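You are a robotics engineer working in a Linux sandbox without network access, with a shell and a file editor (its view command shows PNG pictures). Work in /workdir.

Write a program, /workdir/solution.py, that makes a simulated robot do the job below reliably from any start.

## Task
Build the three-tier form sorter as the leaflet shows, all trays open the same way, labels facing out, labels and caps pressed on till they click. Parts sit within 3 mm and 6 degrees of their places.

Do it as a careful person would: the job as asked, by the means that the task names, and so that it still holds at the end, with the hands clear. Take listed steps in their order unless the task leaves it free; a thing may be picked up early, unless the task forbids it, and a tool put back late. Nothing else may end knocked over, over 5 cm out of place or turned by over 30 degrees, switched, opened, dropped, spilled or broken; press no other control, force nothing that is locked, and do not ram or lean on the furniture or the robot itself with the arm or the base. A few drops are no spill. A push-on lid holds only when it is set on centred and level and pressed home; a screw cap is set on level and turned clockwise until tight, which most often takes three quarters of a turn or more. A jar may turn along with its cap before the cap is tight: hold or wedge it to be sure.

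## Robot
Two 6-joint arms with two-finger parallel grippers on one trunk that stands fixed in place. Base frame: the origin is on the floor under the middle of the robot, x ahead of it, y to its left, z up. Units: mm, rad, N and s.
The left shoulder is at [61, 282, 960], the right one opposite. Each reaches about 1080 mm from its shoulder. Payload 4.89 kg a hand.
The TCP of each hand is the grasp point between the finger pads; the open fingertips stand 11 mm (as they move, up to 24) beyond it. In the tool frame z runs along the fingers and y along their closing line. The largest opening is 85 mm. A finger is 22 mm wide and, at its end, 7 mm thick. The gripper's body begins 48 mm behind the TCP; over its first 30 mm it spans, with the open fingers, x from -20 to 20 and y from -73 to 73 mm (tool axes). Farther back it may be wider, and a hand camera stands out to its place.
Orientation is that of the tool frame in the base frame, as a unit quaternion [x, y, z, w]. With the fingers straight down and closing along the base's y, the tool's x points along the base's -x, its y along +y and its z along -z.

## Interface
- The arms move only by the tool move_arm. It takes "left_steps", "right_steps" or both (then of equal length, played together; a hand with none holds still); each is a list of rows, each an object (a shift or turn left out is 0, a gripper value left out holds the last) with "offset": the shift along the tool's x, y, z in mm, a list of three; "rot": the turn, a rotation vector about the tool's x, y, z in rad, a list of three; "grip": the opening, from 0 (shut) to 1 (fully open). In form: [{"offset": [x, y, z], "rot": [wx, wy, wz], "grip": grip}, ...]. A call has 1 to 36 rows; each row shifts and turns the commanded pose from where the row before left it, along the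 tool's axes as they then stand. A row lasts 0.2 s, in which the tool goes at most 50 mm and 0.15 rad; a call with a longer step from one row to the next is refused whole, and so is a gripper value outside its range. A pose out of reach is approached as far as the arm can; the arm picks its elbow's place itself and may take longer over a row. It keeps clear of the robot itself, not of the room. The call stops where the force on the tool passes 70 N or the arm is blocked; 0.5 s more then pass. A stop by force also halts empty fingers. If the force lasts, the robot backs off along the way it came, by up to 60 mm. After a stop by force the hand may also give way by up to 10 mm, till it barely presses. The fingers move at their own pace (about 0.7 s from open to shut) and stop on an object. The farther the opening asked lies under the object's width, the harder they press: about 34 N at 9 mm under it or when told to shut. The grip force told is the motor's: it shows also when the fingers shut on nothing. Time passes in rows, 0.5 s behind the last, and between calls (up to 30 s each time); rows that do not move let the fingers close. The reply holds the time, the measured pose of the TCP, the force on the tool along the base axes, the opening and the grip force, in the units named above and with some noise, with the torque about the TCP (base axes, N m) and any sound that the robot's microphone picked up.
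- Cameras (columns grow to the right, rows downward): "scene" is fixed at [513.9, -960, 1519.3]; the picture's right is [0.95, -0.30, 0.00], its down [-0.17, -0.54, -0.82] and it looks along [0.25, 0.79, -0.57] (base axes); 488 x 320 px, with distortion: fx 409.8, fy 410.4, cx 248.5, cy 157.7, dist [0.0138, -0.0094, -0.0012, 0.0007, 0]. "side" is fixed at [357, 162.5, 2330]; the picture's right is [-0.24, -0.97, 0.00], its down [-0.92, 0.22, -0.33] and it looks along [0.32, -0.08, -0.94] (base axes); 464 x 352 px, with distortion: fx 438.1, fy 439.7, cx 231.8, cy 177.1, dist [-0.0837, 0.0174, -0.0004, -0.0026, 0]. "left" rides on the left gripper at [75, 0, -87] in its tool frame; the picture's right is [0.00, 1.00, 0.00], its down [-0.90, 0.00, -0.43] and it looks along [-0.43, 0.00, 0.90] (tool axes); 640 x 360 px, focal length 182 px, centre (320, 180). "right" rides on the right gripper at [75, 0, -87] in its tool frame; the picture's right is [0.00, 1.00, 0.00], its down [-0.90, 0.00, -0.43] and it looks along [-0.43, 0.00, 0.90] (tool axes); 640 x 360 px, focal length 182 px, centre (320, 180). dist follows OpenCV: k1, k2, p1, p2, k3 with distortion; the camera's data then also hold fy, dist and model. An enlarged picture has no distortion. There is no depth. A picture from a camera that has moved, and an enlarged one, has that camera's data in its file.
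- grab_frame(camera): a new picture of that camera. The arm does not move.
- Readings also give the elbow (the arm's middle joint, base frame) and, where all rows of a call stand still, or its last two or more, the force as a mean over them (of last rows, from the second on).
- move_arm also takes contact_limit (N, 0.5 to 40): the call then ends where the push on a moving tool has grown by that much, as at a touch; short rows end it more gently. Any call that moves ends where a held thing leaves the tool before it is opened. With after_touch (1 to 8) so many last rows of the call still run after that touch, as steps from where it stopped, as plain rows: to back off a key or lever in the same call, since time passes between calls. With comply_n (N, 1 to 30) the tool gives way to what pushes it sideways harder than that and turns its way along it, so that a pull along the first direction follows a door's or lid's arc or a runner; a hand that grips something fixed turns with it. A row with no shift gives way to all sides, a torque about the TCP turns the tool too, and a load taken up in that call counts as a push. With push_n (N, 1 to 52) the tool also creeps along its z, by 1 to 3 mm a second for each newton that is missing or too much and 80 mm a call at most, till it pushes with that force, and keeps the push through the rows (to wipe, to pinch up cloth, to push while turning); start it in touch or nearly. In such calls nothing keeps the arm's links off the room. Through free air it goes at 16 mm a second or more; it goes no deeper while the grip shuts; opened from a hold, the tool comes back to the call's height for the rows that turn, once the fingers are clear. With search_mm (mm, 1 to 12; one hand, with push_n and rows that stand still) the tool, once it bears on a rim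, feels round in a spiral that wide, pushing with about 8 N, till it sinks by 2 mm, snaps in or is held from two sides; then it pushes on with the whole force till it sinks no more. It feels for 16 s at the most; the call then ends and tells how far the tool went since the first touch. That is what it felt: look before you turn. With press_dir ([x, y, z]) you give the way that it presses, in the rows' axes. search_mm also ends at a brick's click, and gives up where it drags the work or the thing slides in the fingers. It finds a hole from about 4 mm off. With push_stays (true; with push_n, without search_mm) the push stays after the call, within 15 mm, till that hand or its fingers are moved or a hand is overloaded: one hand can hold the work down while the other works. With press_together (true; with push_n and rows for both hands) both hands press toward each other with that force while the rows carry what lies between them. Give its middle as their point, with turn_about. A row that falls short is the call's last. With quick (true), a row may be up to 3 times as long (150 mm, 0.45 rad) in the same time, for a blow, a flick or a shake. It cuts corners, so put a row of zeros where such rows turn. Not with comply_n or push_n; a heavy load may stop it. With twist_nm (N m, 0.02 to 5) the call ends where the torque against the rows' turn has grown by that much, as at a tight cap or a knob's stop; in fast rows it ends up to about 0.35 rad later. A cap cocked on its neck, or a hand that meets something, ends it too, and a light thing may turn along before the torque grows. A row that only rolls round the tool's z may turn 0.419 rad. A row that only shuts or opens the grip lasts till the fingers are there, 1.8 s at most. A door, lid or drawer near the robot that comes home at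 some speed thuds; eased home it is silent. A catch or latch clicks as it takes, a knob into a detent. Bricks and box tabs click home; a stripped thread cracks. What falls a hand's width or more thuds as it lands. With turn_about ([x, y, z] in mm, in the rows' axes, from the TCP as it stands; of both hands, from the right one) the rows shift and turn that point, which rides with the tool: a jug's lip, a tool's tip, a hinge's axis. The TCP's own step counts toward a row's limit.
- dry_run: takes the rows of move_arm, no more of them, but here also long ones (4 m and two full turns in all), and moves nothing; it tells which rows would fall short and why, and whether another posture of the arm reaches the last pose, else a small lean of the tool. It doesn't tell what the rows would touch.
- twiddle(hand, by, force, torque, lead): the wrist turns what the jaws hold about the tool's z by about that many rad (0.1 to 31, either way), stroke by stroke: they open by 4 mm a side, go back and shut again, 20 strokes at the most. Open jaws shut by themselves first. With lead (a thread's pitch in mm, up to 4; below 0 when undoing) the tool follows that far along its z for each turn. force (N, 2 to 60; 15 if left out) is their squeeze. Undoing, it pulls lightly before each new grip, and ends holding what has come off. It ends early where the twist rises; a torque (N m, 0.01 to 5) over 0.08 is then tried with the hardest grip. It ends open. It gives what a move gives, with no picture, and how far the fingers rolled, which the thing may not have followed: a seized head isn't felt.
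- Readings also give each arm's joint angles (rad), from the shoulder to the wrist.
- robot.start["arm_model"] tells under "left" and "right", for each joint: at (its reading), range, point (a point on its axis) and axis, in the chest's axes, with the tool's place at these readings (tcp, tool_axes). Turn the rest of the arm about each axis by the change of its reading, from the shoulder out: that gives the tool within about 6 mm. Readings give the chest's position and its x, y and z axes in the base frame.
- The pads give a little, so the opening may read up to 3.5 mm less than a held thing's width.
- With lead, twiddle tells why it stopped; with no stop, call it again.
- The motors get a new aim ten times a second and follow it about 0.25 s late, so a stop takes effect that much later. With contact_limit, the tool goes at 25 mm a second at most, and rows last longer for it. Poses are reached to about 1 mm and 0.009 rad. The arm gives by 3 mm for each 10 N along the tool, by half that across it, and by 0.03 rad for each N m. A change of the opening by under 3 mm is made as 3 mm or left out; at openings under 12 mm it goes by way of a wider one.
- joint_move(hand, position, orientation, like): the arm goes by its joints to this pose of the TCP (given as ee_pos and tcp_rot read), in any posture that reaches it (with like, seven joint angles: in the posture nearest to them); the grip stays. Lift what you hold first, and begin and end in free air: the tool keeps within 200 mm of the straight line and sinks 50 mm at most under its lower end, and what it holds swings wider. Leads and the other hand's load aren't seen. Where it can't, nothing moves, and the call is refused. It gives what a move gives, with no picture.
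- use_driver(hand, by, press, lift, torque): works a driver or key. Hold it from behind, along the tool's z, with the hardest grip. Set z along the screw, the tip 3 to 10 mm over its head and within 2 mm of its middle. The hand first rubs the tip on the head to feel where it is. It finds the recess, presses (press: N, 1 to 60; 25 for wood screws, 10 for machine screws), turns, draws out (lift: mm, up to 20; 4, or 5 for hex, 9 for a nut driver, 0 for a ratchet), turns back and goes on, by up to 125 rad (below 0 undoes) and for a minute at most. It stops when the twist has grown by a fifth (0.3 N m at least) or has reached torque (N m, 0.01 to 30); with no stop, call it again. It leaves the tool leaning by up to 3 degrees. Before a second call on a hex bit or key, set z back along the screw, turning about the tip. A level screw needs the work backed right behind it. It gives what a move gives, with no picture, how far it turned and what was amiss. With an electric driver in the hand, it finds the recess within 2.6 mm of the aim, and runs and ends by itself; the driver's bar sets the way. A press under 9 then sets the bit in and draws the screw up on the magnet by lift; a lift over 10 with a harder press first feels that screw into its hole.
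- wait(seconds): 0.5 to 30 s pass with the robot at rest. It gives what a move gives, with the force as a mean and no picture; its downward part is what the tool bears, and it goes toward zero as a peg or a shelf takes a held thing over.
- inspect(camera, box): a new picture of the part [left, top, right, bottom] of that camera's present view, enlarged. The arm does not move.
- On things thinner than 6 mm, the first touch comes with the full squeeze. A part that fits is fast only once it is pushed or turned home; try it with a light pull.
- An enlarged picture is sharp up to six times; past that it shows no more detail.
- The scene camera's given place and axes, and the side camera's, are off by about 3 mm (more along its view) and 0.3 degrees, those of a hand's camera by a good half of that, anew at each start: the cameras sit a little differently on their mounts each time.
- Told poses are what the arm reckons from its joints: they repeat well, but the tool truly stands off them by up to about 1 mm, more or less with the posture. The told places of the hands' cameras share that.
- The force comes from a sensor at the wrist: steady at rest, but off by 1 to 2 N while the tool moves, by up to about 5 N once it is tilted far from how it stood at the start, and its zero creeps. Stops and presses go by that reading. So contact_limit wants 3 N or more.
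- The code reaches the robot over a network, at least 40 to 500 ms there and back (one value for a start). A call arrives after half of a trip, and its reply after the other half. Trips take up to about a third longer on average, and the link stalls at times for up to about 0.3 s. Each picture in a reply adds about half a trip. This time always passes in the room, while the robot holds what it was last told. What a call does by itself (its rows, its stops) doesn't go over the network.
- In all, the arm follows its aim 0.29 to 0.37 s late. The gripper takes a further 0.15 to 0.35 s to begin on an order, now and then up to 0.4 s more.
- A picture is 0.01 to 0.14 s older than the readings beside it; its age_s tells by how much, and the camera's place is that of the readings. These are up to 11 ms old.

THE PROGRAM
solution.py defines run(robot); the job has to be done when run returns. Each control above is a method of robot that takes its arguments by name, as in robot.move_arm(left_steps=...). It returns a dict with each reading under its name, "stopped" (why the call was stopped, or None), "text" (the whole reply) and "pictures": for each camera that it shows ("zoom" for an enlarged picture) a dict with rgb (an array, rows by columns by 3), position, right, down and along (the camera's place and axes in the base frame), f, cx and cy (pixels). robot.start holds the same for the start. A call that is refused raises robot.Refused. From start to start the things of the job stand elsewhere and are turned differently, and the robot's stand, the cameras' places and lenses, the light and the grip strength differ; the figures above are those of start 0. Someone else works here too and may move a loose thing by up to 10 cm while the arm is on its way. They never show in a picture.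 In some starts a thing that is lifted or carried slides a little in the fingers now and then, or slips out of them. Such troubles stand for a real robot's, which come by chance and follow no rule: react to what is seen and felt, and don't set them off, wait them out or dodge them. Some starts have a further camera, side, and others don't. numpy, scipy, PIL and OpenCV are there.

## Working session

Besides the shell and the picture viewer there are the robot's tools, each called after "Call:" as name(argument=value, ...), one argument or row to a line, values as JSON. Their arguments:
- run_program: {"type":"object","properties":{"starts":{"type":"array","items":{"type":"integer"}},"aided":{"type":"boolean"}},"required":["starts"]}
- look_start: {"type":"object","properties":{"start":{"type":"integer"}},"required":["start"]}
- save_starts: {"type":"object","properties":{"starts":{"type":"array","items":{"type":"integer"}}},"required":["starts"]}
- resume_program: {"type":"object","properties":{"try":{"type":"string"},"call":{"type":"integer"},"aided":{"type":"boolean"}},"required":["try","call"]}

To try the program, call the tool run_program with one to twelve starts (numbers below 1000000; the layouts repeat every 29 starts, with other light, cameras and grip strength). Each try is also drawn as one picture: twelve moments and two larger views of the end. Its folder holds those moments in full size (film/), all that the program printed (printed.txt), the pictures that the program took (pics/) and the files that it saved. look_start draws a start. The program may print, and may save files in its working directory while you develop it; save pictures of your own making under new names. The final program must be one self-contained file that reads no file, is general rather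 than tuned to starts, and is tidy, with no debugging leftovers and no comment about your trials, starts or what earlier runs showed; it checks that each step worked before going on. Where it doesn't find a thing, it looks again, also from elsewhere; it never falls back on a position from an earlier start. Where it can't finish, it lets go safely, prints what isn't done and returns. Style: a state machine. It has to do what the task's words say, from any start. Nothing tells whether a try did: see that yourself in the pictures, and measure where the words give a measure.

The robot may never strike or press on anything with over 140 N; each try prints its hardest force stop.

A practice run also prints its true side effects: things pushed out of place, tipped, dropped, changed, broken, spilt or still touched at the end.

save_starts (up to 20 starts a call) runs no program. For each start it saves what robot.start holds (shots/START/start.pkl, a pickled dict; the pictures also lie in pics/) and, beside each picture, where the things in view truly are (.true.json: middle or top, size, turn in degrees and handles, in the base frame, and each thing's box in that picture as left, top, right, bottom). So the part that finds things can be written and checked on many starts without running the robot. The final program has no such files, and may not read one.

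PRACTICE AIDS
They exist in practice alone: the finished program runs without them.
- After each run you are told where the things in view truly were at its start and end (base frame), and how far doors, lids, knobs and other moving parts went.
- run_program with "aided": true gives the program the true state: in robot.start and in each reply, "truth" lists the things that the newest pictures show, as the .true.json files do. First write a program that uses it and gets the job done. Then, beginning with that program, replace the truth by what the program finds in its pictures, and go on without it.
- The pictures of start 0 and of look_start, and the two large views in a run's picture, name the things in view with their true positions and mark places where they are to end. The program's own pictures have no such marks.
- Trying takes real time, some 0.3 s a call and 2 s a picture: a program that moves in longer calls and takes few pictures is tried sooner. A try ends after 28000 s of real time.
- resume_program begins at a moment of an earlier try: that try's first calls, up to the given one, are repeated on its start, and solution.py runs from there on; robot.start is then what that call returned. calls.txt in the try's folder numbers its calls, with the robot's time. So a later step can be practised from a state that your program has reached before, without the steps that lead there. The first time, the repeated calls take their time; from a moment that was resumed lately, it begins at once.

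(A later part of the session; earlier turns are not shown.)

```bash
cd /workdir && cat dev/d_parts.py dev/e_kinds.py dev/f_find.py
```

```text
# ------------------------------------------------------ the parts of the kit

TRAY_HEIGHT, TIER = 36.0, 76.0
HOLES = [(90.0, 91.0), (90.0, -91.0), (-90.0, 91.0), (-90.0, -91.0)]
GUIDE_X = 70.0
RAIL_RISERS, RAIL_CAPS = (-115.0, -69.0, -23.0, 115.0), (23.0, 69.0)
BOARD_TOP, RAIL_TOP, HOLDER_Y = 8.0, 24.0, 50.0


def tray_shape(guides):
    """Origin under the middle of the floor, x toward the back wall."""
    boxes = [[(-117, 117), (-83, 83), (0, 3)], [(114, 117), (-80, 80), (3, 36)],
             [(-117, -114), (-80, 80), (3, 16)], [(-117, -114), (-15, 15), (16, 26)]]
    for side in (-1, 1):
        boxes.append([(-117, 117), (80 * side, 83 * side), (3, 36)])
        for way in (-1, 1) if guides else ():
            boxes.append([(GUIDE_X + 4.5 * way, GUIDE_X + 6.5 * way), (72 * side, 80 * side), (3, 36)])
    return Shape(boxes, rods=[(x, y, 0, 36, 9.5, 9.5) for x, y in HOLES],
                 rings=[(x, y, 36, 4.25) for x, y in HOLES], pitch=6)


def rack_shape(side):
    """A packing board with its rail; origin on the table under the middle of the rail."""
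    boxes = [[(-140, 140), (-255 * side, 75 * side), (0, BOARD_TOP)],
             [(-130, 130), (-12, 12), (BOARD_TOP, RAIL_TOP)]]
    for way in (-1, 1) if side < 0 else ():
        boxes.append([(-50, 50), (2.6 * way - HOLDER_Y, 8.5 * way - HOLDER_Y), (BOARD_TOP, 20)])
    return Shape(boxes, pitch=8)


PLAIN_TRAY, TOP_TRAY = tray_shape(False), tray_shape(True)
RISER_SHAPE = Shape(rods=[(0, 0, -20, 20, 7, 7), (0, 0, -29, 29, 4, 4), (0, 0, 29, 34, 4, 2),
                          (0, 0, -34, -29, 2, 4)], rings=[(0, 0, 34, 2), (0, 0, -34, 2)], pitch=2)
CAP_SHAPE = Shape(rods=[(0, 0, -7, 3, 9, 9), (0, 0, 3, 7, 9, 6), (0, 0, -12.5, -7, 4, 4),
                        (0, 0, -15, -12.5, 2.5, 4)],
                  rings=[(0, 0, 3, 9), (0, 0, 7, 6), (0, 0, -15, 2.5)], pitch=2)
LABEL_SHAPE = Shape([[(-5.75, 5.75), (-28.75, 28.75), (-9.75, 9.75)]], pitch=2.5)
DIVIDER_SHAPE = Shape([[(-2, 2), (-78.5, 78.5), (-20, 20)]], pitch=4)


# ---------------------------------------------------------------- the hand

def finger_tip(opening):
    """How far the fingertips stand beyond the TCP."""
    return math.sqrt(57.5 ** 2 - (opening / 2 - 5.6) ** 2) - 33.0


def finger_lines(opening):
    """The outline of the two finger plates as the hand's own camera sees it."""
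    tip, paths = finger_tip(opening), []
    for side in (-1, 1):
        y, back = side * opening / 2, side * (opening / 2 + 6.5)
        paths += [[(-11, y, tip - 24), (-11, y, tip - 8)], [(-4, y, tip), (4, y, tip)],
                  [(10.15, y + side, tip - 2.2), (10.15, back - side, tip - 2.2)],
                  [(11, back, tip - 15), (11, back, tip - 7)],
                  [(11, y + 2.5 * side, tip - 37.5), (11, back - 0.5 * side, tip - 37.5)]]
    return Shape(paths=paths, pitch=1.0)


@functools.lru_cache(maxsize=None)
def hand_shape(opening):
    """What the hand hides from a camera."""
    tip, half = finger_tip(opening), opening / 2
    boxes = [[(-21, 21), (-43, 43), (-100, -47)]]
    for side in (-1, 1):
        for x, y0, y1, z0, z1 in ((11.3, half + 0.3, half + 7.3, tip - 38, tip + 0.3),
                                  (8, half + 7, half + 15, tip - 45, tip - 5),
                                  (20, half - 1, half + 36, tip - 60, tip - 38),
                                  (20, half * 0.6 - 1, half + 36, -95, tip - 48)):
            boxes.append([(-x, x), (side * y0, side * y1), (z0, z1)])
    return Shape(boxes, rods=[(0, 0, -290, -100, 42, 42)], pitch=100)


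@functools.lru_cache(maxsize=None)
def hand_balls(opening):
    """Balls (x, y, z, r) in the tool frame that fill the gripper, its camera and the last joint."""
    tip, half = finger_tip(opening), opening / 2
    balls = [(0, 0, z, 43) for z in range(-130, -281, -30)]
    balls += [(81, 0, -107, 24), (58, 0, -121, 17), (-40, 0, -100, 22), (-40, 0, -122, 22)]
    for side in (-1, 1):
        balls += [(x, side * (half + y), tip - 0.5, 0.5)
                  for x in (-10.5, -5, 0, 5, 10.5) for y in (0.5, 6.5)]
        balls += [(x, side * (half + 3.5), tip - z, 3.5)
                  for x in (-7.5, 0, 7.5) for z in (4, 10, 16, 23, 31)]
        balls += [(x, side * (half + 9.5), tip - z, 4.5) for x in (-3.5, 3.5) for z in (12, 20, 29)]
        balls += [(0, side * (half + 14), tip - 38, 10), (0, side * 8, -66, 20), (0, side * 22, -85, 22)]
        for x in (-7, 7):
            balls += [(x, side * (half + 8), tip - 49, 13), (x, side * (half + 21), tip - 52, 13),
                      (x, side * (half / 2 + 29), tip / 2 - 64, 15)]
    return np.array(balls, float)


@functools.lru_cache(maxsize=None)
def grip_balls(width, spare):
    """The hand as it stands open round a thing, with its fingertips as they shut on it."""
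    shut = hand_balls(width)
    return np.vstack([hand_balls(min(width + spare, 85)), shut[shut[:, 3] < 1]])


# ------------------------------------------- how each kind may be held and laid

def pinches(shape, middle, closing, ahead, angles, reaches, slides):
    """Tool poses in a part's frame, with the width held and a cost for a poor hold.

    The fingers close along one axis through the middle and point along `ahead`, turned about
    that axis by the angles. Their tips pass the middle by a reach and stand aside by a slide.
    """
    middle, closing = np.array(middle, float), unit(closing)
    run = np.arange(0, 43, 0.1)
    half = run[np.argmax(shape.distance(middle + run[:, None] * closing) > -1e-6)]
    pad = np.array([(x, 0, -z) for x in range(-10, 11, 2) for z in range(1, 36, 2)], float)
    pad[:, 2] += finger_tip(2 * half)
    balls = hand_balls(round(2 * half + 6))
    found = []
    for angle, reach, slide in itertools.product(angles, reaches, slides):
        R = axes_from(turn(closing * math.radians(angle)) @ ahead, closing)
        pose = frame(middle + R @ (slide, 0, reach - finger_tip(2 * half)), R)
        touched = pad[shape.distance(apply(pose, pad + (half - 0.25) * Y)) < 0]
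        free = (shape.distance(apply(pose, balls[:, :3])) - balls[:, 3]).min()
        if len(touched) >= 6 and free > 1.5:
            spread = np.linalg.norm(touched - touched.mean(0), axis=1).mean()
            x, _, z = touched.mean(0)
            cost = 3.5 / spread + 3 / min(11 - abs(x), finger_tip(2 * half) - z) + 0.01 * abs(slide)
            found += [(pose, 2 * half, cost), (pose @ frame(R=turn(Z * np.pi)), 2 * half, cost)]
    return found


class Kind:
    """What like parts share: the shape, the turns that leave it as it was, holds and rests."""

    def __init__(self, shape, turns, holds, rests=(), entry=0.0):
        self.shape, self.entry = shape, entry
        self.turns = np.array([frame(R=R) for R in turns])
        self.holds, self.widths, self.costs = (np.array(column) for column in zip(*holds))
        self.rests = [frame(Z * -(shape.points @ R[2]).min(), R) for R in rests]


def make_kinds():
    """The kinds of parts; `entry` is how far above its seat a part first meets its mate."""
    spins = [turn(Z * angle) for angle in np.radians(np.arange(0, 360, 20))]
    flips = [np.eye(3), turn(X * np.pi), turn(Y * np.pi), turn(Z * np.pi)]
    circle, side = np.arange(0, 360, 11.25), turn(Y * np.pi / 2)
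    kinds = {}
    for name, shape in (("tray", PLAIN_TRAY), ("top tray", TOP_TRAY)):
        holds = [hold for y in (-81.5, 81.5) for hold in pinches(
            shape, (0, y, 20), Y, -Z, range(-40, 41, 10), (5, 9), (-16, 0, 16))]
        kinds[name] = Kind(shape, flips[:1], holds, flips[:1], 14)
    holds = [hold for z in (0, 9) for hold in pinches(
        RISER_SHAPE, (0, 0, z), Y, -Z, (0, 15, 30, 40, 45, 50, 60), (0, 4, 9, 14), (-5, 0, 5))]
    kinds["riser"] = Kind(RISER_SHAPE, spins + [R @ flips[1] for R in spins], holds, [side], 14)
    holds = pinches(CAP_SHAPE, (0, 0, -1), Y, -Z, circle[:17], (1.5, 4, 6.5), (-7, -3.5, 0, 3.5, 7))
    holds += pinches(CAP_SHAPE, (0, 0, -4), Z, X, (0,), (4, 7), (-4, 0, 4))
    kinds["cap"] = Kind(CAP_SHAPE, spins, holds, [side], 8)
    holds = pinches(LABEL_SHAPE, (0, 0, 0), Y, -Z, circle, (-2.2, 0.5, 3.2, 7), (-8, -3, 0, 3, 8))
    for y in (-14, 0, 14):
        holds += pinches(LABEL_SHAPE, (0, y, 0), X, -Z, circle, (1, 6), (0,))
        holds += pinches(LABEL_SHAPE, (0, y, 0), Z, X, circle, (-1, 3), (-8, 0, 8))
    kinds["label"] = Kind(LABEL_SHAPE, flips[:1], holds, [flips[0], side, side.T], 10)
    holds = [hold for y in (0, 25, 50) for hold in pinches(
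        DIVIDER_SHAPE, (0, y, 10), X, -Z, range(-50, 51, 10), (8, 14), (0,))]
    kinds["divider"] = Kind(DIVIDER_SHAPE, flips, holds, flips[:1], 33)
    return kinds


class Part:
    """One thing of the kit.

    Its pose is None till it is sighted, and rough till it is sure. A doubtful part has been looked
    at, but it is not clear which way round it lies. Its seat is set once it is built in.
    """

    def __init__(self, name, kind, colour):
        self.name, self.kind, self.colour = name, kind, colour
        self.shape = kind.shape
        self.pose = self.seat = None
        self.sure = self.doubtful = self.laid_out = False
        self.last_seen = None

    def lose(self):
        self.last_seen = self.pose[:3, 3].copy()
        self.pose, self.sure = None, False


# ---------------------------------------------------- finding things in views

DEBUG = False


def level_grid(origin, xs, ys, z):
    x, y = np.meshgrid(xs, ys, indexing="ij")
    return apply(origin, np.stack([x, y, np.full(x.shape, float(z))], -1))


def find_table(views, level):
    """The frame at the table's front left corner, x toward the back."""
    grid = level_grid(np.eye(4), np.arange(300, 1300, 4), np.arange(-1000, 1100, 4), level)
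    wood = sum(view.shows("wood", grid) for view in views) > 0
    labels, _ = ndimage.label(ndimage.binary_opening(wood, iterations=2))
    top = labels == np.bincount(labels[labels > 0], minlength=1).argmax()
    if not 20000 < top.sum() < 90000:
        raise Setback("the table's top is not seen")
    rim = grid[top & ~ndimage.binary_erosion(top)]

    def straightest(direction, sign):
        along = sign * rim @ direction
        counts, bins = np.histogram(along, np.arange(along.max() - 150, along.max() + 4, 2))
        counts = np.convolve(counts, np.ones(3), "same")
        return counts.max(), sign * (bins[counts.argmax()] + 1)

    yaw = max(np.arange(-0.35, 0.35, 0.003), key=lambda a: straightest(turn(Z * a)[:, 0], -1)[0])
    R = turn(Z * yaw)
    return frame(R @ (straightest(R[:, 0], -1)[1], straightest(R[:, 1], 1)[1], level), R)


def paper_edge(views, table, depths, length):
    """The frame on the table where wood gives way to paper along a line of this length."""
    xs, ys = np.arange(depths[0] - 90, depths[1] + 90, 3.0), np.arange(-1190, -10, 3.0)
    grid = level_grid(table, xs, ys, 0)
    paper = np.ones(grid.shape[:2], np.float32)
    for view in views:
        tone = view.read(view.tone, view.project(grid))
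        pale = np.clip(1 - (tone[..., 0] - tone[..., 2]) / view.warmth, 0, 0.7)
        paper = np.where(view.sees(grid.reshape(-1, 3)).reshape(paper.shape), np.minimum(paper, pale), paper)
    rise = np.maximum(np.roll(paper, -3, 0) - np.roll(paper, 3, 0), 0) * (np.roll(paper, -3, 0) < 1)
    best = (0.0,)
    for yaw in np.arange(-0.3, 0.3, 0.015):
        along = np.arange(-length / 2, length / 2, 9.0)
        line = np.rint(np.outer(along, (-math.sin(yaw), math.cos(yaw))) / 3).astype(int)
        worth = sum(np.roll(rise, -step, (0, 1)) for step in line)[30:-30]
        i, j = np.unravel_index(worth.argmax(), worth.shape)
        best = max(best, (worth[i, j], xs[i + 30], ys[j], yaw))
    return table @ flat_frame(best[1], best[2], 0, best[3])


def find_backdrop(views, table, depth):
    """The wall, the leaflet that leans behind this depth, and the boxes behind it, as bodies."""
    leaflet = paper_edge(views, table, (depth, depth + 150), 430)
    behind = (inverse(table) @ leaflet)[0, 3] + 60
    boxes = (inverse(table) @ paper_edge(views, table, (behind, behind + 160), 300))[0, 3]
    return [(Shape([[(-900, 900), (0, 100), (-700, 1500)]], pitch=5000), table),
            (Shape([[(-5, 150), (-235, 235), (0, 330)]], pitch=1000), leaflet @ frame(R=turn(Y * 0.25))),
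            (Shape([[(boxes - 12, 800), (-1200, 0), (0, 260)]], pitch=5000), table)]


def fit_tray(part, guess, views, spread, bodies=()):
    """The better of the two ways round in which a level tray may stand."""
    fits = [fit(part.shape, guess @ frame(R=turn(Z * angle)), views, spread, bodies)
            for angle in (0, np.pi)]
    return max(fits, key=lambda found: found.share)


def find_tray(part, views, level):
    """A level tray whose floor lies near this height."""
    grid = level_grid(np.eye(4), np.arange(400, 1300, 3), np.arange(-900, 900, 3), level + 22)
    best = Fit(None, 0.0, 0)
    for view in views:
        labels, count = ndimage.label(ndimage.binary_opening(view.shows(part.colour, grid), iterations=3))
        for label in range(1, count + 1):
            cells = grid[labels == label][:, :2].astype(np.float32)
            if not 20000 < 9 * len(cells) < 75000:
                continue
            (x, y), (length, width), angle = cv2.minAreaRect(cells)
            guess = flat_frame(x, y, level, math.radians(angle + (90 if width > length else 0)))
            rough = fit(part.shape, guess, views, (14, 14, 1, 0, 0, 0.1))
            found = fit_tray(part, rough.pose, views, (3, 3, 0.3, 0, 0, 0.02))
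            best = max(best, found, key=lambda each: each.share)
    return best.pose if best.share > 0.35 else None


def find_rack(views, table, middle, side):
    """The packing board on one side of the base tray, by the risers that stand in its rail."""
    level = table[2, 3] + RAIL_TOP + 42
    tops = np.array([view.on_level(uv, level) for view in views
                     for uv in view.blobs("pale", level, 0, 25, 260)]).reshape(-1, 3)
    across = side * (tops - middle) @ table[:3, 1]
    tops = tops[(across > 200) & (across < 560)]
    best, guess = 0.0, None
    for top, slot, yaw in itertools.product(tops, RAIL_RISERS, np.arange(-0.3, 0.3, 0.015)):
        along = turn(Z * yaw) @ table[:3, 0]
        places = top + np.outer(np.array(RAIL_RISERS) - slot, along)
        near = np.exp(-((places[:, None] - tops) ** 2).sum(2) / 50).sum(1)
        if np.sqrt(near).sum() > best:
            best = np.sqrt(near).sum()
            guess = flat_frame(*(top - slot * along)[:2], table[2, 3], yaw + yaw_of(table))
    return guess if best > 2.6 else None


class Silhouette:
    """The patch of a colour near a point as one view has it, on a plane of 1 mm cells."""

    def __init__(self, view, colour, point, size, bodies, convex):
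        self.eye, self.depth = view.eye, np.linalg.norm(point - view.eye)
        self.axes = axes_from(point - view.eye, view.camera[:3, 1])
        self.half = int(size + 14)
        steps = np.arange(-self.half, self.half + 1.0)
        plane = level_grid(frame(point, self.axes), steps, steps, 0)
        uv = view.project(plane)
        blocked = ~view.sees(view.on_level(uv, point[2] + 2).reshape(-1, 3), bodies).reshape(uv.shape[:2])
        mask = ndimage.binary_opening(view.shows(colour, plane) & ~blocked, iterations=1 if convex else 2)
        labels, count = ndimage.label(mask)
        weight = np.exp(-(steps[:, None] ** 2 + steps ** 2) / size ** 2)
        self.area, self.middle = 0, point
        if count:
            mask = labels == 1 + np.argmax(ndimage.sum(weight, labels, range(1, count + 1)))
            if convex:
                hull = cv2.convexHull(np.argwhere(mask)[:, ::-1].astype(np.int32))
                mask = cv2.fillConvexPoly(np.zeros(mask.shape, np.uint8), hull, 1) > 0
            mask = ndimage.binary_fill_holes(mask)
            self.area, self.middle = mask.sum(), plane[mask].mean(0)
        around = ndimage.binary_dilation(mask, iterations=9) & ~ndimage.binary_dilation(mask, iterations=3)
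        self.worth = np.zeros(mask.shape, np.float32)
        if self.area and (around & ~blocked).any():
            tone = view.read(view.tone, uv)
            tone = tone + 1.2 * (tone - tone.mean(2, keepdims=True))
            own = np.median(tone[ndimage.binary_erosion(mask, iterations=2) | (mask & (self.area < 150))], 0)
            contrast = np.median(tone[around & ~blocked], 0) - own
            worth = np.clip((0.42 - (tone - own) @ contrast / (contrast @ contrast + 1e-3)) / 0.15, -1, 1)
            worth = np.where(ndimage.binary_dilation(mask, iterations=3), worth, np.minimum(worth, 0))
            core = ndimage.binary_erosion(ndimage.binary_dilation(mask, iterations=3), iterations=5)
            worth = np.where(mask if convex else core, 1.0, worth) * ~blocked
            self.worth[:] = worth.T / max(worth[worth > 0].sum(), 80)

    def scores(self, pieces):
        """How well each candidate, given as convex pieces (n, m, 3), covers the patch and no more."""
        corners = []
        for piece in pieces:
            v = (piece - self.eye) @ self.axes
            corners.append(np.rint(16 * (self.depth * v[..., :2] / v[..., 2:] + self.half)).astype(np.int32))
        scores = []
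        for candidate in zip(*corners):
            canvas = np.zeros_like(self.worth)
            for points in candidate:
                cv2.fillConvexPoly(canvas, cv2.convexHull(points), 1.0, cv2.LINE_4, 4)
            scores.append(np.vdot(canvas, self.worth))
        return np.array(scores)


def crossing(outlines, point):
    """Where the rays through the middles of the patches meet."""
    A, b = 0.01 * np.eye(3), 0.01 * point
    for outline in outlines:
        ray = unit(outline.middle - outline.eye)
        across = np.eye(3) - np.outer(ray, ray)
        A, b = A + across, b + across @ outline.eye
    return np.linalg.solve(A, b)


def unlike(shape, poses, count, least):
    """The places in the list of the first poses whose turns set the shape apart by the least."""
    chosen = []
    for k, pose in enumerate(poses):
        points = np.vstack(shape.pieces) @ pose[:3, :3].T
        if all(shape.distance(points @ poses[j][:3, :3]).max() > least for j in chosen):
            chosen.append(k)
            if len(chosen) == count:
                break
    return chosen


def likely_poses(shape, poses, play, outlines, bodies, count):
    """Those of the poses that suit the outlines best, each moved within the play to suit them."""
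    def worth(poses):
        pieces = [placed(poses, piece) for piece in shape.pieces]
        sunk = np.maximum(-clearance(np.hstack(pieces), 0.0, bodies, 2.0) - 1.5, 0)
        return np.mean([outline.scores(pieces) for outline in outlines], 0) - 0.02 * sunk

    rng = np.random.default_rng(2)
    poses = poses[np.argsort(-worth(poses))]
    poses = poses[unlike(shape, poses, 2 * count, 3.0)]
    for width in 0.8 ** np.arange(9):
        step = rng.normal(size=(len(poses), 14, 6)) * width * play
        step[:, 0] = 0
        tried = np.repeat(poses, 14, 0)
        tried[:, :3, 3] += step[..., :3].reshape(-1, 3)
        tried[:, :3, :3] = turn(step[..., 3:].reshape(-1, 3)) @ tried[:, :3, :3]
        poses = tried[14 * np.arange(len(poses)) + worth(tried).reshape(-1, 14).argmax(1)]
    poses = poses[np.argsort(-worth(poses))]
    return poses[unlike(shape, poses, count, 1.8)]


Guess = collections.namedtuple("Guess", "pose merit margin flat")


def identify(part, point, level, views, bodies):
    """How a loose part near the point lies, from two or more views; a Guess, or None.

    The margin tells by how much the merit beats that of any quite different pose.
    """
    shape = part.shape
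    for _ in range(2):
        outlines = [Silhouette(view, part.colour, point, shape.size, bodies, part.colour != "black")
                    for view in views if view.sees(point[None])[0]]
        outlines = [outline for outline in outlines if outline.area > 80]
        if len(outlines) < 2:
            return None
        point = crossing(outlines, point)
    lying = np.array([flat_frame(*point[:2], level, yaw) @ rest
                      for yaw in np.arange(0, 2 * np.pi, 0.15) for rest in part.kind.rests])
    leaning = np.array([frame(point, R) for R in Rotation.random(500, random_state=2).as_matrix()])
    guesses = []
    for poses, flat, count in ((lying, True, 4), (leaning, False, 6)):
        play = np.array((2, 2, 0.4, 0.01, 0.01, 0.12) if flat else (2, 2, 2, 0.12, 0.12, 0.12))
        for pose in likely_poses(shape, poses, play, outlines, bodies, count):
            found = fit(shape, fit(shape, pose, views, play, bodies).pose, views, play / 2, bodies)
            pieces = [placed(found.pose[None], piece) for piece in shape.pieces]
            cover = np.mean([outline.scores(pieces) for outline in outlines])
            gap = abs(clearance(np.hstack(pieces), 0.0, bodies, 4.0)[0])
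            merit = found.share + 2 * cover + 0.08 * flat - 0.04 * max(gap - 1.5, 0)
            guesses.append(Guess(found.pose, merit, 0.0, flat))
    guesses.sort(key=lambda guess: -guess.merit)
    rivals = unlike(shape, [guess.pose for guess in guesses], 2, 4.5)[1:]
    if DEBUG: print('     ', ' '.join(f"[{r.merit:.2f} {'F' if r.flat else ''} t{np.degrees(angle_between(r.pose[:3,2],Z)):.0f}]" for r in guesses[:6])); DEBUG.append(outlines)
    return guesses[0]._replace(margin=guesses[0].merit - (guesses[rivals[0]].merit if rivals else 0))


def label_facing(part, pose, views, bodies):
    """The label's pose with the slot down and the window in front, or None if these aren't seen."""
    def face(normal, *groups):
        for view in views:
            if unit(view.eye - pose[:3, 3]) @ pose[:3, :3] @ normal > 0.28:
                placed = [apply(pose, group) for group in groups]
                if view.sees(np.vstack(placed), bodies).mean() > 0.8:
                    yield view, placed

    slot, window = [], []
    for sign in (-1, 1):
        line = [(x, y, 10 * sign) for x in (-1, 0, 1) for y in range(-12, 13, 4)]
        ends = [(x, y, 10 * sign) for x in (-2, 0, 2) for y in (-24, -21, 21, 24)]
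        for view, placed in face(sign * Z, line, ends):
            inner, outer = (np.median(view.read(view.tone, view.project(p)).max(1)) for p in placed)
            slot.append(sign * np.clip(outer - inner - 0.17, -0.17, 0.3))
        pane = [(6 * sign, y, z) for y in range(-20, 21, 4) for z in (-4, 0, 4)]
        for view, placed in face(sign * X, pane):
            window.append(sign * (0.55 - view.shows(part.colour, placed[0]).mean()))
    if abs(sum(slot)) < 0.08 or abs(sum(window)) < 0.2:
        return None
    x, z = -np.sign(sum(window)), -np.sign(sum(slot))
    return pose @ frame(R=np.diag([x, x * z, z]))


def clearance(points, radii, bodies, enough=60.0):
    """For each set of balls (n, m, 3), the least gap to the bodies, up to `enough`."""
    gaps = np.full(points.shape[:2], enough)
    radii = np.broadcast_to(radii, gaps.shape)
    low, high = points.min((0, 1)) - radii.max() - enough, points.max((0, 1)) + radii.max() + enough
    for shape, pose in bodies:
        middle = apply(pose, shape.middle)
        extent = np.abs(pose[:3, :3]) @ (shape.most - shape.middle)
        if (middle + extent < low).any() or (middle - extent > high).any():
            continue
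        near = points[..., 2] - radii < middle[2] + extent[2] + enough
        local = apply(inverse(pose), points[near])
        close = (np.abs(local - shape.middle) - (shape.most - shape.middle)).max(1) < radii[near] + enough
        near[near] = close
        gaps[near] = np.minimum(gaps[near], shape.distance(local[close]) - radii[near])
    return gaps.min(1)
```

```bash
cd /workdir && cat dev/g_arm.py dev/h_bench.py dev/i_plan.py
```

```text
# ---------------------------------------------------------------- the arms

ROW_SHIFT, ROW_TURN = 45.0, 0.14


def paced(leg, tail):
    """Poses along a leg, one for each row, so that the tool starts and stops gently."""
    gaps = [gap_between(a, b) for a, b in zip(leg, leg[1:])]
    lengths = np.cumsum([0] + [max(d / ROW_SHIFT, a / ROW_TURN, 1e-9) for d, a in gaps])
    for count in itertools.count(1):
        k = np.arange(count)
        steps = np.minimum(0.97, 0.35 * np.minimum(k + 1, count - k))
        if steps.sum() >= lengths[-1]:
            break
    marks = np.cumsum(steps) * lengths[-1] / steps.sum()
    if tail and lengths[-1] - np.append(0, marks)[-2] > 0.13:
        marks = np.insert(marks, -1, marks[-1] - 0.06)
    places = np.interp(marks, lengths, np.arange(len(leg)))
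    return [blend(leg[i], leg[i + 1], place - i)
            for place, i in zip(places, np.minimum(places.astype(int), len(leg) - 2))]


class Arm:
    """One arm with its gripper and camera, and what it holds."""

    def __init__(self, robot, hand):
        self.robot, self.hand = robot, hand
        self.kinematics = Kinematics(robot.start, hand)
        self.load = self.hold = None
        self.clicked = False
        self.gains = np.ones(3)
        self._read(robot.start)
        self.mount = inverse(self.pose) @ told_camera(robot.start["pictures"][hand])
        self.trim = np.eye(4)

    def _read(self, reply):
        self.pose = frame(reply[self.hand + "_ee_pos"],
                          Rotation.from_quat(reply[self.hand + "_tcp_rot"]).as_matrix())
        self.opening = reply[self.hand + "_gripper_width"]
        self.force = np.array(reply[self.hand + "_wrist_force"], float)
        heard = str(reply.get("heard", ""))
        self.clicked |= "snap" in heard or "click" in heard
        if self.load is not None:
            self.load.pose = self.pose @ inverse(self.hold)

    def _run(self, rows, **options):
        """Plays the rows; tells why they stopped, if they did."""
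        for first in range(0, len(rows), 36):
            reply = self.robot.move_arm(**{self.hand + "_steps": rows[first:first + 36]}, **options)
            self._read(reply)
            if reply["stopped"]:
                return reply["stopped"]
        return None

    def _rows(self, legs, tail):
        poses = [self.pose] + [pose for leg in legs for pose in paced(leg, tail and leg is legs[-1])]
        steps = [inverse(a) @ b for a, b in zip(poses, poses[1:])]
        return [{"offset": step[:3, 3].tolist(), "rot": rotvec(step[:3, :3]).tolist()} for step in steps]

    def travel(self, legs, opening=None):
        """Follows a route through free air, setting the fingers on its last leg."""
        rows = self._rows(legs, True)
        if opening is not None:
            rows[-min(len(rows), 6)]["grip"] = opening / 85
        stopped, goal = self._run(rows), legs[-1][-1]
        if not stopped and gap_between(self.pose, goal)[0] > 2:
            stopped = self._run(self._rows([[self.pose, goal]], True))
        distance, angle = gap_between(self.pose, goal)
        if stopped or distance > 6 or angle > 0.06:
            raise Setback(f"the {self.hand} arm fell short: {stopped}")

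    def go(self, pose):
        self.travel([[self.pose, pose]])

    def feel(self, pose, limit):
        """Goes slowly to the pose; tells whether something was touched on the way."""
        return bool(self._run(self._rows([[self.pose, pose]], False), contact_limit=limit))

    def grip(self, opening):
        self._run([{"grip": min(opening / 85, 1.0)}])

    def push(self, force, rows, **options):
        """Pushes straight down with this force for so many rows."""
        return self._run([{}] * rows, push_n=force, press_dir=(-self.pose[2, :3]).tolist(), **options)

    def camera(self, poses):
        return poses @ self.mount @ self.trim

    def glimpse(self, poses, points):
        """Where points lie in the camera's whole picture, for tool poses (n, 4, 4)."""
        picture, camera = self.robot.start["pictures"][self.hand], self.camera(poses)
        v = (np.reshape(points, (-1, 3)) - camera[..., None, :3, 3]) @ camera[..., :3, :3]
        return (picture["cx"], picture["cy"]) + picture["f"] * v[..., :2] / np.maximum(v[..., 2:], 1.0)

    def picture(self, point=None, radius=0.0):
        """The whole picture, or the enlarged part of it that shows a ball round the point."""
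        if point is None:
            picture = self.robot.grab_frame(camera=self.hand)["pictures"][self.hand]
        else:
            size = np.array(self.robot.start["pictures"][self.hand]["rgb"].shape[1::-1], float)
            axes = self.camera(self.pose)[:3, :3].T
            uv = self.glimpse(self.pose, point + radius * np.vstack([axes, -axes]))
            half = size * np.clip((np.ptp(uv, axis=0) / size).max(), 1 / 6, 1) / 2
            middle = np.clip((uv.min(0) + uv.max(0)) / 2, half, size - half)
            box = np.append(middle - half, middle + half).tolist()
            picture = self.robot.inspect(camera=self.hand, box=box)["pictures"]["zoom"]
        self.pose = told_camera(picture) @ inverse(self.mount)
        return dict(picture, rgb=np.asarray(picture["rgb"])[..., :3] * self.gains)

    def calibrate(self):
        """Finds how the camera truly sits and its colour cast, by how it sees the open fingers."""
        views = [View(self.picture(apply(self.pose, (0, y, 5)), 14), self.mount) for y in (-45, 45)]
        found = fit(finger_lines(self.opening), np.eye(4), views, [4.5] * 3 + [0.004] * 3,
                    about=self.mount[:3, 3])
        if found.share < 0.7:
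            raise Setback(f"the {self.hand} camera does not show its fingers")
        self.trim = inverse(self.mount) @ inverse(found.pose) @ self.mount
        plate = np.array([(11, y, z) for y in (44.5, 46, 47.5) for z in range(-8, 5)], float)
        grey = np.exp(np.median([view.read(view.tone, view.project(apply(found.pose, plate * (1, side, 1))))
                                 for view, side in zip(views, (-1, 1))], (0, 1))) - 14
        self.gains = self.gains * np.clip(grey.mean() / grey, 0.75, 1.33)
        note("gains", self.hand, (100 * self.gains).round(), found.share)

    def hand_balls(self):
        """Balls in the tool frame that fill the hand and its load."""
        balls = hand_balls(round(min(self.opening, 85)))
        if self.load is None:
            return balls
        points = self.load.shape.points
        points = apply(inverse(self.hold), points[::1 + len(points) // 70])
        return np.vstack([balls, np.column_stack([points, np.zeros(len(points))])])

    def link_balls(self, q):
        """Middles (n, m, 3) and radii of balls that fill the arm for joint angles (n, 6)."""
        _, at = self.kinematics.links(q)
        lateral, n, e, z = self.kinematics.lateral, at["n"], at["e"], at["z"]
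        outward = n * self.kinematics.side
        rods = [(self.kinematics.base + lateral[1] * n, at["elbow"] + lateral[1] * n, 65, 6),
                (at["elbow"] + 10 * outward, at["elbow"] + lateral[1] * n, 70, 3),
                (at["elbow"] + lateral[3] * n, at["end"] + lateral[3] * n, 55, 9),
                (at["end"] + 8 * outward, at["bend"], 55, 4),
                (at["bend"] - 20 * e, at["centre"], 55, 3),
                (at["centre"] - 20 * z, at["centre"] + 150 * z, 53, 4)]
        middles = [a + share * (b - a) for a, b, _, count in rods for share in np.linspace(0, 1, count)]
        return np.stack(middles, 1), np.repeat([rod[2] for rod in rods], [rod[3] for rod in rods])


# ------------------------------------------------- what is known of the bench

TABLE_HEIGHT = 740.0
COLOURS = ("blue", "green", "red")
Step = collections.namedtuple("Step", "name choices support seat")


@functools.lru_cache(maxsize=None)
def lump(radius):
    """Stands in for a small thing that has only been sighted."""
    return Shape(rods=[(0, 0, -10, 12, radius, radius)], pitch=100)


class Bench:
    """The table, what stands fast on it, the parts of the kit, and the steps of the leaflet."""

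    def __init__(self):
        kinds = make_kinds()
        self.trays = [Part(f"{colour} tray", kinds["top tray" if colour == "red" else "tray"], colour)
                      for colour in COLOURS]
        self.labels = [Part(f"{colour} label", kinds["label"], colour) for colour in COLOURS]
        self.risers = [Part("riser", kinds["riser"], "pale") for _ in range(8)]
        self.caps = [Part("cap", kinds["cap"], "black") for _ in range(4)]
        self.divider = Part("divider", kinds["divider"], "pale")
        self.parts = [*self.trays, *self.labels, *self.risers, *self.caps, self.divider]
        self.table = None
        self.ground, self.backdrop = [], []
        self.steps = list(self._leaflet())

    def _leaflet(self):
        """The steps in their order. A seat is given in the frame of the base tray."""
        corners = [f"{'rear' if x > 0 else 'front'} {'left' if y > 0 else 'right'}" for x, y in HOLES]
        for tier, (tray, label) in enumerate(zip(self.trays, self.labels)):
            floor = tier * TIER
            if tier > 0:
                yield Step(tray.name, [tray], self.trays[tier - 1], frame(Z * floor))
            if tier == 2:
                yield Step("divider", [self.divider], tray, frame((GUIDE_X, 0, floor + 23)))
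            yield Step(label.name, [label], tray, frame((-115.5, 0, floor + 26)))
            name, choices, height = ("cap", self.caps, 7) if tier == 2 else ("riser", self.risers, 20)
            for corner, (x, y) in zip(corners, HOLES):
                yield Step(f"{corner} {name} on the {tray.name}", choices, tray,
                           frame((x, y, floor + TRAY_HEIGHT + height)))

    def things(self, *without):
        return [part for part in self.parts if part.pose is not None and part not in without]

    def solids(self, *without):
        """The bodies whose shapes and places are known well."""
        return self.ground + [(part.shape, part.pose) for part in self.things(*without) if part.sure]

    def obstacles(self, *without):
        """All that a hand has to keep clear of."""
        lumps = [(lump(round(part.shape.size)), part.pose) for part in self.things(*without) if not part.sure]
        return self.solids(*without) + self.backdrop + lumps

    def surface(self, eye, ray):
        """Where a ray first meets a known surface, or None."""
        points = eye + np.arange(40, 1200, 1.5)[:, None] * ray
        solid = clearance(points[:, None], 0.0, self.solids(), 1.0) < 0
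        return points[solid.argmax()] if solid.any() else None

    def goal(self, step):
        return self.trays[0].pose @ step.seat

    def top_tray(self):
        return [tray for tray in self.trays if tray.seat is not None][-1]

    def move_tower(self, pose):
        """Takes a new pose of the topmost built-in tray for all that is built together."""
        base = flat_frame(*pose[:2, 3], TABLE_HEIGHT, yaw_of(pose))
        for part in self.parts:
            if part.seat is not None:
                part.pose = base @ part.seat

    def levels(self, points, *without):
        """The height of the topmost known surface at each of the points' places."""
        heights = np.arange(TABLE_HEIGHT + 230.5, TABLE_HEIGHT - 2, -1.0)
        column = points[:, None] * (1, 1, 0) + heights[:, None] * Z
        solid = clearance(column.reshape(-1, 1, 3), 0.0, self.solids(*without), 1.0) < 0
        solid = solid.reshape(len(points), -1)
        return np.where(solid.any(1), heights[solid.argmax(1)] + 0.5, 0.0)

    def settled(self, part, pose):
        """The pose with a round part's y axis level, and laid flat where it nearly lies flat."""
        R, round_part = pose[:3, :3], len(part.shape.rods) > 0
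        if round_part and abs(R[2, 2]) < 0.995:
            R = axes_from(R[:, 2], np.cross(Z, R[:, 2]))
        up = np.abs(R[2]).argmax()
        flat = frame(pose[:3, 3], swing(R[:, up] * np.sign(R[2, up]), Z) @ R)
        points = apply(flat, part.shape.points)
        drop = points[:, 2].min() - self.levels(pose[None, :3, 3], part)[0]
        if abs(R[2, up]) > (0.985 if round_part else 0.996) and abs(drop) < 2:
            return shifted(flat, -drop * Z)
        return frame(pose[:3, 3], R)

    def clearings(self, part):
        """Level places with room round them, where a small part can be laid down."""
        spots = level_grid(self.table, np.arange(48, 340, 24), np.arange(-1100, -99, 25), 0).reshape(-1, 3)
        ring = np.array([turn(Z * angle)[:, 0] for angle in np.arange(8) * np.pi / 4])
        spots[:, 2] = self.levels(spots, part)
        above = spots[:, None] + np.vstack([Z, Z + 22 * ring]) * (1, 1, 26)
        room = clearance(above, 0.0, self.obstacles(part))
        spots = spots[(room > 24) & (spots[:, 2] < TABLE_HEIGHT + 20)]
        round_about = self.levels((spots[:, None] + 38 * ring).reshape(-1, 3), part).reshape(-1, 8)
        spots = spots[(round_about == spots[:, 2:]).all(1)]
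        for tray in self.things():
            if tray in self.trays and (tray.colour == part.colour or tray.seat is not None):
                spots = spots[(np.abs(apply(inverse(tray.pose), spots)[:, :2]) > (117, 83)).any(1)]
        return spots


# ---------------------------------------------------------------- planning

Move = collections.namedtuple("Move", "arm pick hold width spare risk place final")
SPARE = 7
REGRIP = 3.0
TOOL_AXES = np.array([turn(turn(Z * heading)[:, 0] * tilt) @ turn(Z * roll) @ DOWN
                      for tilt, count in ((0, 1), (0.3, 6), (0.6, 10), (0.9, 12))
                      for heading in np.arange(count) * 2 * np.pi / count
                      for roll in np.arange(12) * np.pi / 6])


def raised(poses, by):
    """Tool poses drawn back upward within the plane of their finger pads."""
    closing = poses[..., :3, 1]
    poses = poses.copy()
    poses[..., :3, 3] += by * unit(Z - closing * closing[..., 2:])
    return poses


class Planner:
    """Chooses holds, routes and places to look from."""

    def __init__(self, bench, arms):
        self.bench, self.arms = bench, arms
        self.misses = []

    def other(self, arm):
        return self.arms[1 - self.arms.index(arm)]

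    def reach_costs(self, arm, tools, bodies):
        """How awkward each tool pose is for the arm; infinite where it can't stand or rise."""
        q, room = arm.kinematics.solve(tools)
        room = np.minimum(room, arm.kinematics.solve(frame(Z * 45) @ tools)[1])
        costs = np.where(room > 0.04, 2 * np.exp(-np.maximum(room, 0) / 0.12), np.inf)
        able = np.isfinite(costs)
        if able.any():
            gap = clearance(*arm.link_balls(q[able]), bodies, 30.0)
            across = np.maximum(-arm.kinematics.side * tools[able, 1, 3], 0) / 250
            costs[able] += np.where(gap > 0, 0.5 - gap / 60 + across, np.inf)
        return costs

    def hand_costs(self, tools, widths, bodies, spare, margin):
        """How cramped, steep and hard to watch each hold is, whichever arm takes it."""
        gaps = np.full(len(tools), -9.0)
        for width in np.unique(widths):
            balls = grip_balls(int(width), spare)
            near = np.flatnonzero((widths == width) & (tools[:, 2, 2] < -0.2))
            lowest = (tools[near, 2, :3] @ balls[:, :3].T - balls[:, 3]).min(1) + tools[near, 2, 3]
            near = near[lowest > TABLE_HEIGHT + margin]
            if len(near):
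                gaps[near] = clearance(placed(tools[near], balls[:, :3]), balls[:, 3], bodies, 10.0)
        tilt = np.arccos(np.clip(-tools[:, 2, 2], -1, 1))
        sight = np.arccos(np.clip(-tools[:, 2, :3] @ unit((-75, 0, 100)), -1, 1))
        costs = 2.5 * np.exp(-np.maximum(gaps, 0) / 2.5) + 0.8 * tilt ** 2 + (sight - 0.55) ** 2
        return np.where(gaps > margin, costs, np.inf)

    def hold_costs(self, kind, pose, holds, widths, bodies, spare=SPARE, margin=1.2):
        """The cost (arm, hold) of holding a part that lies so, and the tool's pose for each."""
        tools = ((pose @ kind.turns)[:, None] @ holds).reshape(-1, 4, 4)
        hand = self.hand_costs(tools, np.tile(np.rint(widths), len(kind.turns)), bodies, spare, margin)
        costs, able = np.full((len(self.arms), len(tools)), np.inf), np.isfinite(hand)
        if able.any():
            for row, arm in zip(costs, self.arms):
                row[able] = hand[able] + self.reach_costs(arm, tools[able], bodies)
        costs = costs.reshape(len(self.arms), len(kind.turns), len(holds))
        return costs.min(1), pose @ kind.turns[costs.argmin(1)] @ holds

    def first_costs(self, part, pose, spare):
        """The cost (arm, hold) of each way to pick a part up, and the tool's pose for each."""
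        kind = part.kind
        costs, picks = self.hold_costs(kind, pose, kind.holds, kind.widths, self.bench.obstacles(part), spare)
        for miss in self.misses:
            costs += 3 * (np.abs(picks - miss) < frame((6, 6, 6), 0.15) + 0.01).all((2, 3))
        return costs + kind.costs, picks

    def stages(self, part, rests):
        """Poses in which the part may be laid down to be taken anew."""
        spots, found = self.bench.clearings(part), []
        for y in (300, 60, -250) if len(spots) else ():
            spot = spots[np.hypot(spots[:, 0] - 620, 0.5 * (spots[:, 1] - y)).argmin()]
            found += [flat_frame(*spot, yaw) @ rest for rest in rests
                      for yaw in yaw_of(self.bench.table) + np.arange(12) * np.pi / 6]
        return found

    def plan(self, part, goal):
        """The first move of the cheapest way to bring a part to its goal, or None.

        Where the direct way is poor, the part may be laid down and taken anew, several times over.
        """
        kind, bodies = part.kind, self.bench.obstacles(part)
        first, picks = self.first_costs(part, part.pose, SPARE)
        last = to_go = self.hold_costs(kind, goal, kind.holds, kind.widths, bodies)[0]
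        stages = self.stages(part, kind.rests) if (first + last).min() > 7 and part.shape.size < 100 else []
        if stages:
            costs = np.array([self.hold_costs(kind, stage, kind.holds, kind.widths, bodies)[0]
                              for stage in stages])
            for _ in range(3):
                onward = (costs + kind.costs + to_go).min((1, 2)) + REGRIP
                by_way = costs + onward[:, None, None]
                to_go = np.minimum(last, by_way.min(0))
        a, h = np.unravel_index((first + to_go).argmin(), first.shape)
        note("plan", part.name, first[a, h], to_go[a, h], (first + last).min(), kind.costs[h])
        if not np.isfinite(first[a, h] + to_go[a, h]):
            return None
        final = last[a, h] <= to_go[a, h]
        return Move(self.arms[a], picks[a, h], inverse(part.pose) @ picks[a, h], kind.widths[h], SPARE,
                    first[a, h], goal if final else stages[by_way[:, a, h].argmin()], final)

    def fishing(self, part):
        """A rough move that only takes a small part out into the open, or None.

        The fingers shut on it as it lies, so it may turn between them.
        """
        kind, middle, moves = part.kind, part.pose[:3, 3], []
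        if part in self.bench.caps:
            options = [(frame(middle + Z), 17, 0.0)]
        else:
            options = [(frame(middle, turn(Z * skew) @ part.pose[:3, :3]), SPARE + round(35 * abs(skew)),
                        6 * abs(skew)) for skew in (0, -0.25, 0.25, -0.5, 0.5)]
        for pose, spare, penalty in options:
            costs, picks = self.first_costs(part, pose, spare)
            a, h = np.unravel_index((costs + kind.costs).argmin(), costs.shape)
            if np.isfinite(costs[a, h]):
                moves.append(Move(self.arms[a], picks[a, h], inverse(pose) @ picks[a, h], kind.widths[h],
                                  spare, costs[a, h] + penalty, None, False))
        note("fishing", part.name, *[move.risk for move in moves])
        return min(moves, key=lambda move: move.risk, default=None)

    def placing(self, arm, places):
        """The best of these places for the arm's load, turned as suits the hold; or None."""
        part, k = arm.load, self.arms.index(arm)
        bodies, best = self.bench.obstacles(part), (np.inf, None)
        for place in places:
            costs, tools = self.hold_costs(part.kind, place, arm.hold[None], [arm.opening], bodies, margin=-0.5)
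            if costs[k, 0] < best[0]:
                best = costs[k, 0], tools[k, 0] @ inverse(arm.hold)
        return best[1]

    def laying(self, arm):
        """A pose in the open for the arm's load, leaning as it does now; or None."""
        part, balls = arm.load, arm.hand_balls()
        lowest = (apply(arm.pose, balls[:, :3])[:, 2] - balls[:, 3]).min()
        return self.placing(arm, self.stages(part, [frame(Z * (part.pose[2, 3] - lowest + 1), part.pose[:3, :3])]))

    def spare(self, tool, width, bodies, most):
        """How much wider than a part the fingers can stand at this pose."""
        spares = [spare for spare in (36, 24, 16, 11, SPARE) if spare <= most]
        gaps = [clearance(placed(tool[None], balls[:, :3]), balls[:, 3], bodies, 3.0)[0]
                for balls in (grip_balls(round(width), spare) for spare in spares)]
        return next(spare for spare, gap in zip(spares, gaps) if gap >= gaps[-1] - 0.1)

    def gaps(self, arm, tools, balls):
        """The least gap of the arm, its hand and its load to all else, for each tool pose."""
        q, room = arm.kinematics.solve(tools)
        bodies, other = self.bench.obstacles(arm.load), self.other(arm)
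        hand = placed(tools, balls[:, :3])
        links, radii = arm.link_balls(q)
        gaps = np.minimum(clearance(hand, balls[:, 3], bodies, 30.0), clearance(links, radii, bodies, 30.0) + 10)
        theirs, their_radii = other.link_balls(other.kinematics.solve(other.pose)[0])
        coarse = hand_balls(round(other.opening))[::4]
        theirs = np.vstack([theirs[0], apply(other.pose, coarse[:, :3])])
        their_radii = np.append(their_radii, coarse[:, 3] + 15)
        mine, radii = np.hstack([links, hand[:, ::3]]), np.append(radii, balls[::3, 3] + 10)
        apart = np.linalg.norm(mine[:, :, None] - theirs, axis=3) - radii[:, None] - their_radii
        return np.where(room > 0.0, np.minimum(gaps, apart.min((1, 2))), -100.0)

    def legs(self, arm, A, B):
        """The straight way from one pose to another, if the arm can follow it, else the joints' way."""
        distance, angle = gap_between(A, B)
        shares = np.linspace(0, 1, 2 + int(max(distance / 15, angle / 0.06)))
        straight = np.array([blend(A, B, share) for share in shares])
        q, room = arm.kinematics.solve(straight)
        if room.min() >= min(room[0], room[-1], 0.1) - 0.02 and np.abs(np.diff(q, axis=0)).max() < 0.2:
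            return straight
        shares = np.linspace(0, 1, 2 + int(np.abs(q[-1] - q[0]).sum() / 0.05))
        curved = arm.kinematics.links(q[0] + shares[:, None] * (q[-1] - q[0]))[0]
        curved[0], curved[-1] = A, B
        return curved

    def route(self, arm, goal, opening=None):
        """Legs from where the arm stands to the goal that keep clear of all that is known."""
        start, balls = arm.pose, arm.hand_balls()
        if opening is not None:
            balls = np.vstack([balls, hand_balls(round(opening))])
        ends = np.maximum(self.gaps(arm, np.array([start, goal]), balls), -5)
        best, margin = None, -3.0
        for ways in self._ways(arm, start, goal):
            if len(ways) > 2 and arm.kinematics.solve(ways[1:-1])[1].min() < 0.02:
                continue
            legs = [self.legs(arm, a, b) for a, b in zip(ways, ways[1:])]
            tools = np.concatenate(legs)
            away = [np.linalg.norm(tools[:, :3, 3] - end[:3, 3], axis=1) for end in (start, goal)]
            needed = np.minimum(18, np.minimum(ends[0] + 0.15 * away[0], ends[1] + 0.15 * away[1]) - 1)
            gaps = self.gaps(arm, tools[1:], balls)
            worst = (np.where(gaps > 10, np.maximum(gaps - needed[1:], -2), gaps - needed[1:])).min()
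            if worst >= 0:
                return legs
            if worst > margin:
                best, margin = legs, worst
        if best is None:
            raise Setback(f"the {arm.hand} arm finds no free way")
        return best

    def _ways(self, arm, start, goal):
        """Corners for routes, the likeliest first."""
        def over(pose, level, back):
            inward = unit((arm.kinematics.base - pose[:3, 3]) * (1, 1, 0))
            return shifted(pose, max(level - pose[2, 3], 0) * Z + back * inward)

        yield [start, goal]
        low = min(start[2, 3], goal[2, 3])
        for back in (0, 45, 110):
            for level in low + np.array([45, 90, 140, 200, 260, 330]):
                lifted = [over(pose, level, back * (level > pose[2, 3])) for pose in (start, goal)]
                yield [start] + [up for up, end in zip(lifted, (start, goal)) if up[2, 3] > end[2, 3]] + [goal]
        for level in (0, 80, 160):
            for y in (200, 330, 60):
                middle = frame((520, arm.kinematics.side * y, TABLE_HEIGHT + 330), blend(start, goal, 0.5)[:3, :3])
                yield [start, over(start, start[2, 3] + level + 1, 0.3 * level), middle,
                       over(goal, goal[2, 3] + level + 1, 0.3 * level), goal]

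    def vantage(self, arm, point, distance, merit, bodies):
        """A tool pose whose camera shows the point, from a direction that has merit; or None."""
        ways = np.array([turn(Z * heading) @ (math.sin(slant), 0, math.cos(slant))
                         for slant, count in ((0, 1), (0.3, 8), (0.6, 16), (0.85, 16))
                         for heading in np.arange(count) * 2 * np.pi / count])
        worth = np.array([merit(way) if in_sight(point[None], point + 400 * way, bodies)[0] else -np.inf
                          for way in ways])
        camera = arm.camera(np.eye(4))
        sight = -(ways @ TOOL_AXES) @ camera[:3, :3]
        across, down = (sight[..., k] / np.maximum(sight[..., 2], 1e-3) for k in (0, 1))
        axes, way = np.nonzero((np.abs(across) < 0.8) & (down > -0.65) & (down < -0.08) & np.isfinite(worth))
        tools = np.tile(np.eye(4), (len(way), 1, 1))
        tools[:, :3, :3] = TOOL_AXES[axes]
        tools[:, :3, 3] = point + distance * ways[way] - TOOL_AXES[axes] @ camera[:3, 3]
        q, room = arm.kinematics.solve(tools)
        effort = np.abs(q - arm.kinematics.solve(arm.pose)[0]).max(1, initial=0)
        order = np.argsort(0.25 * effort + 0.15 * np.abs(across[axes, way]) - worth[way])
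        order = order[room[order] > 0.1]
        for first in range(0, min(len(order), 600), 60):
            batch = tools[order[first:first + 60]]
            free = self.gaps(arm, batch, arm.hand_balls()) > 20
            if free.any():
                return batch[free.argmax()]
        return None

    def pressing(self, arm, point, bodies):
        """The pose in which shut fingertips bear on a point from above, and its cost."""
        R = np.array([turn(Z * heading) @ turn(X * tilt) @ DOWN for heading in np.arange(24) * np.pi / 12
                      for tilt in (0, -0.2, 0.2, -0.35, 0.35, -0.5, 0.5, -0.65, 0.65, -0.8, 0.8)])
        tips = np.column_stack([np.zeros(len(R)), -6 * np.sign(R[:, 2, 1].round(3)), np.full(len(R), finger_tip(0))])
        tools = np.tile(np.eye(4), (len(R), 1, 1))
        tools[:, :3, :3], tools[:, :3, 3] = R, point - np.einsum("nij,nj->ni", R, tips)
        costs = self.reach_costs(arm, tools, bodies) + 3 * (1 - R[:, 2, 2] ** 2)
        costs += 0.1 * np.abs(arm.kinematics.solve(tools)[0] - arm.kinematics.solve(arm.pose)[0]).max(1)
        able = np.flatnonzero(np.isfinite(costs))
        if len(able):
            lifted = frame(Z * 25) @ tools[able]
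            balls = hand_balls(0)
            free = clearance(placed(tools[able], balls[:, :3]), balls[:, 3], bodies, 10.0) > 2
            costs[able[~free | (self.gaps(arm, lifted, balls) < 12)]] = np.inf
        return tools[costs.argmin()], costs.min()
```

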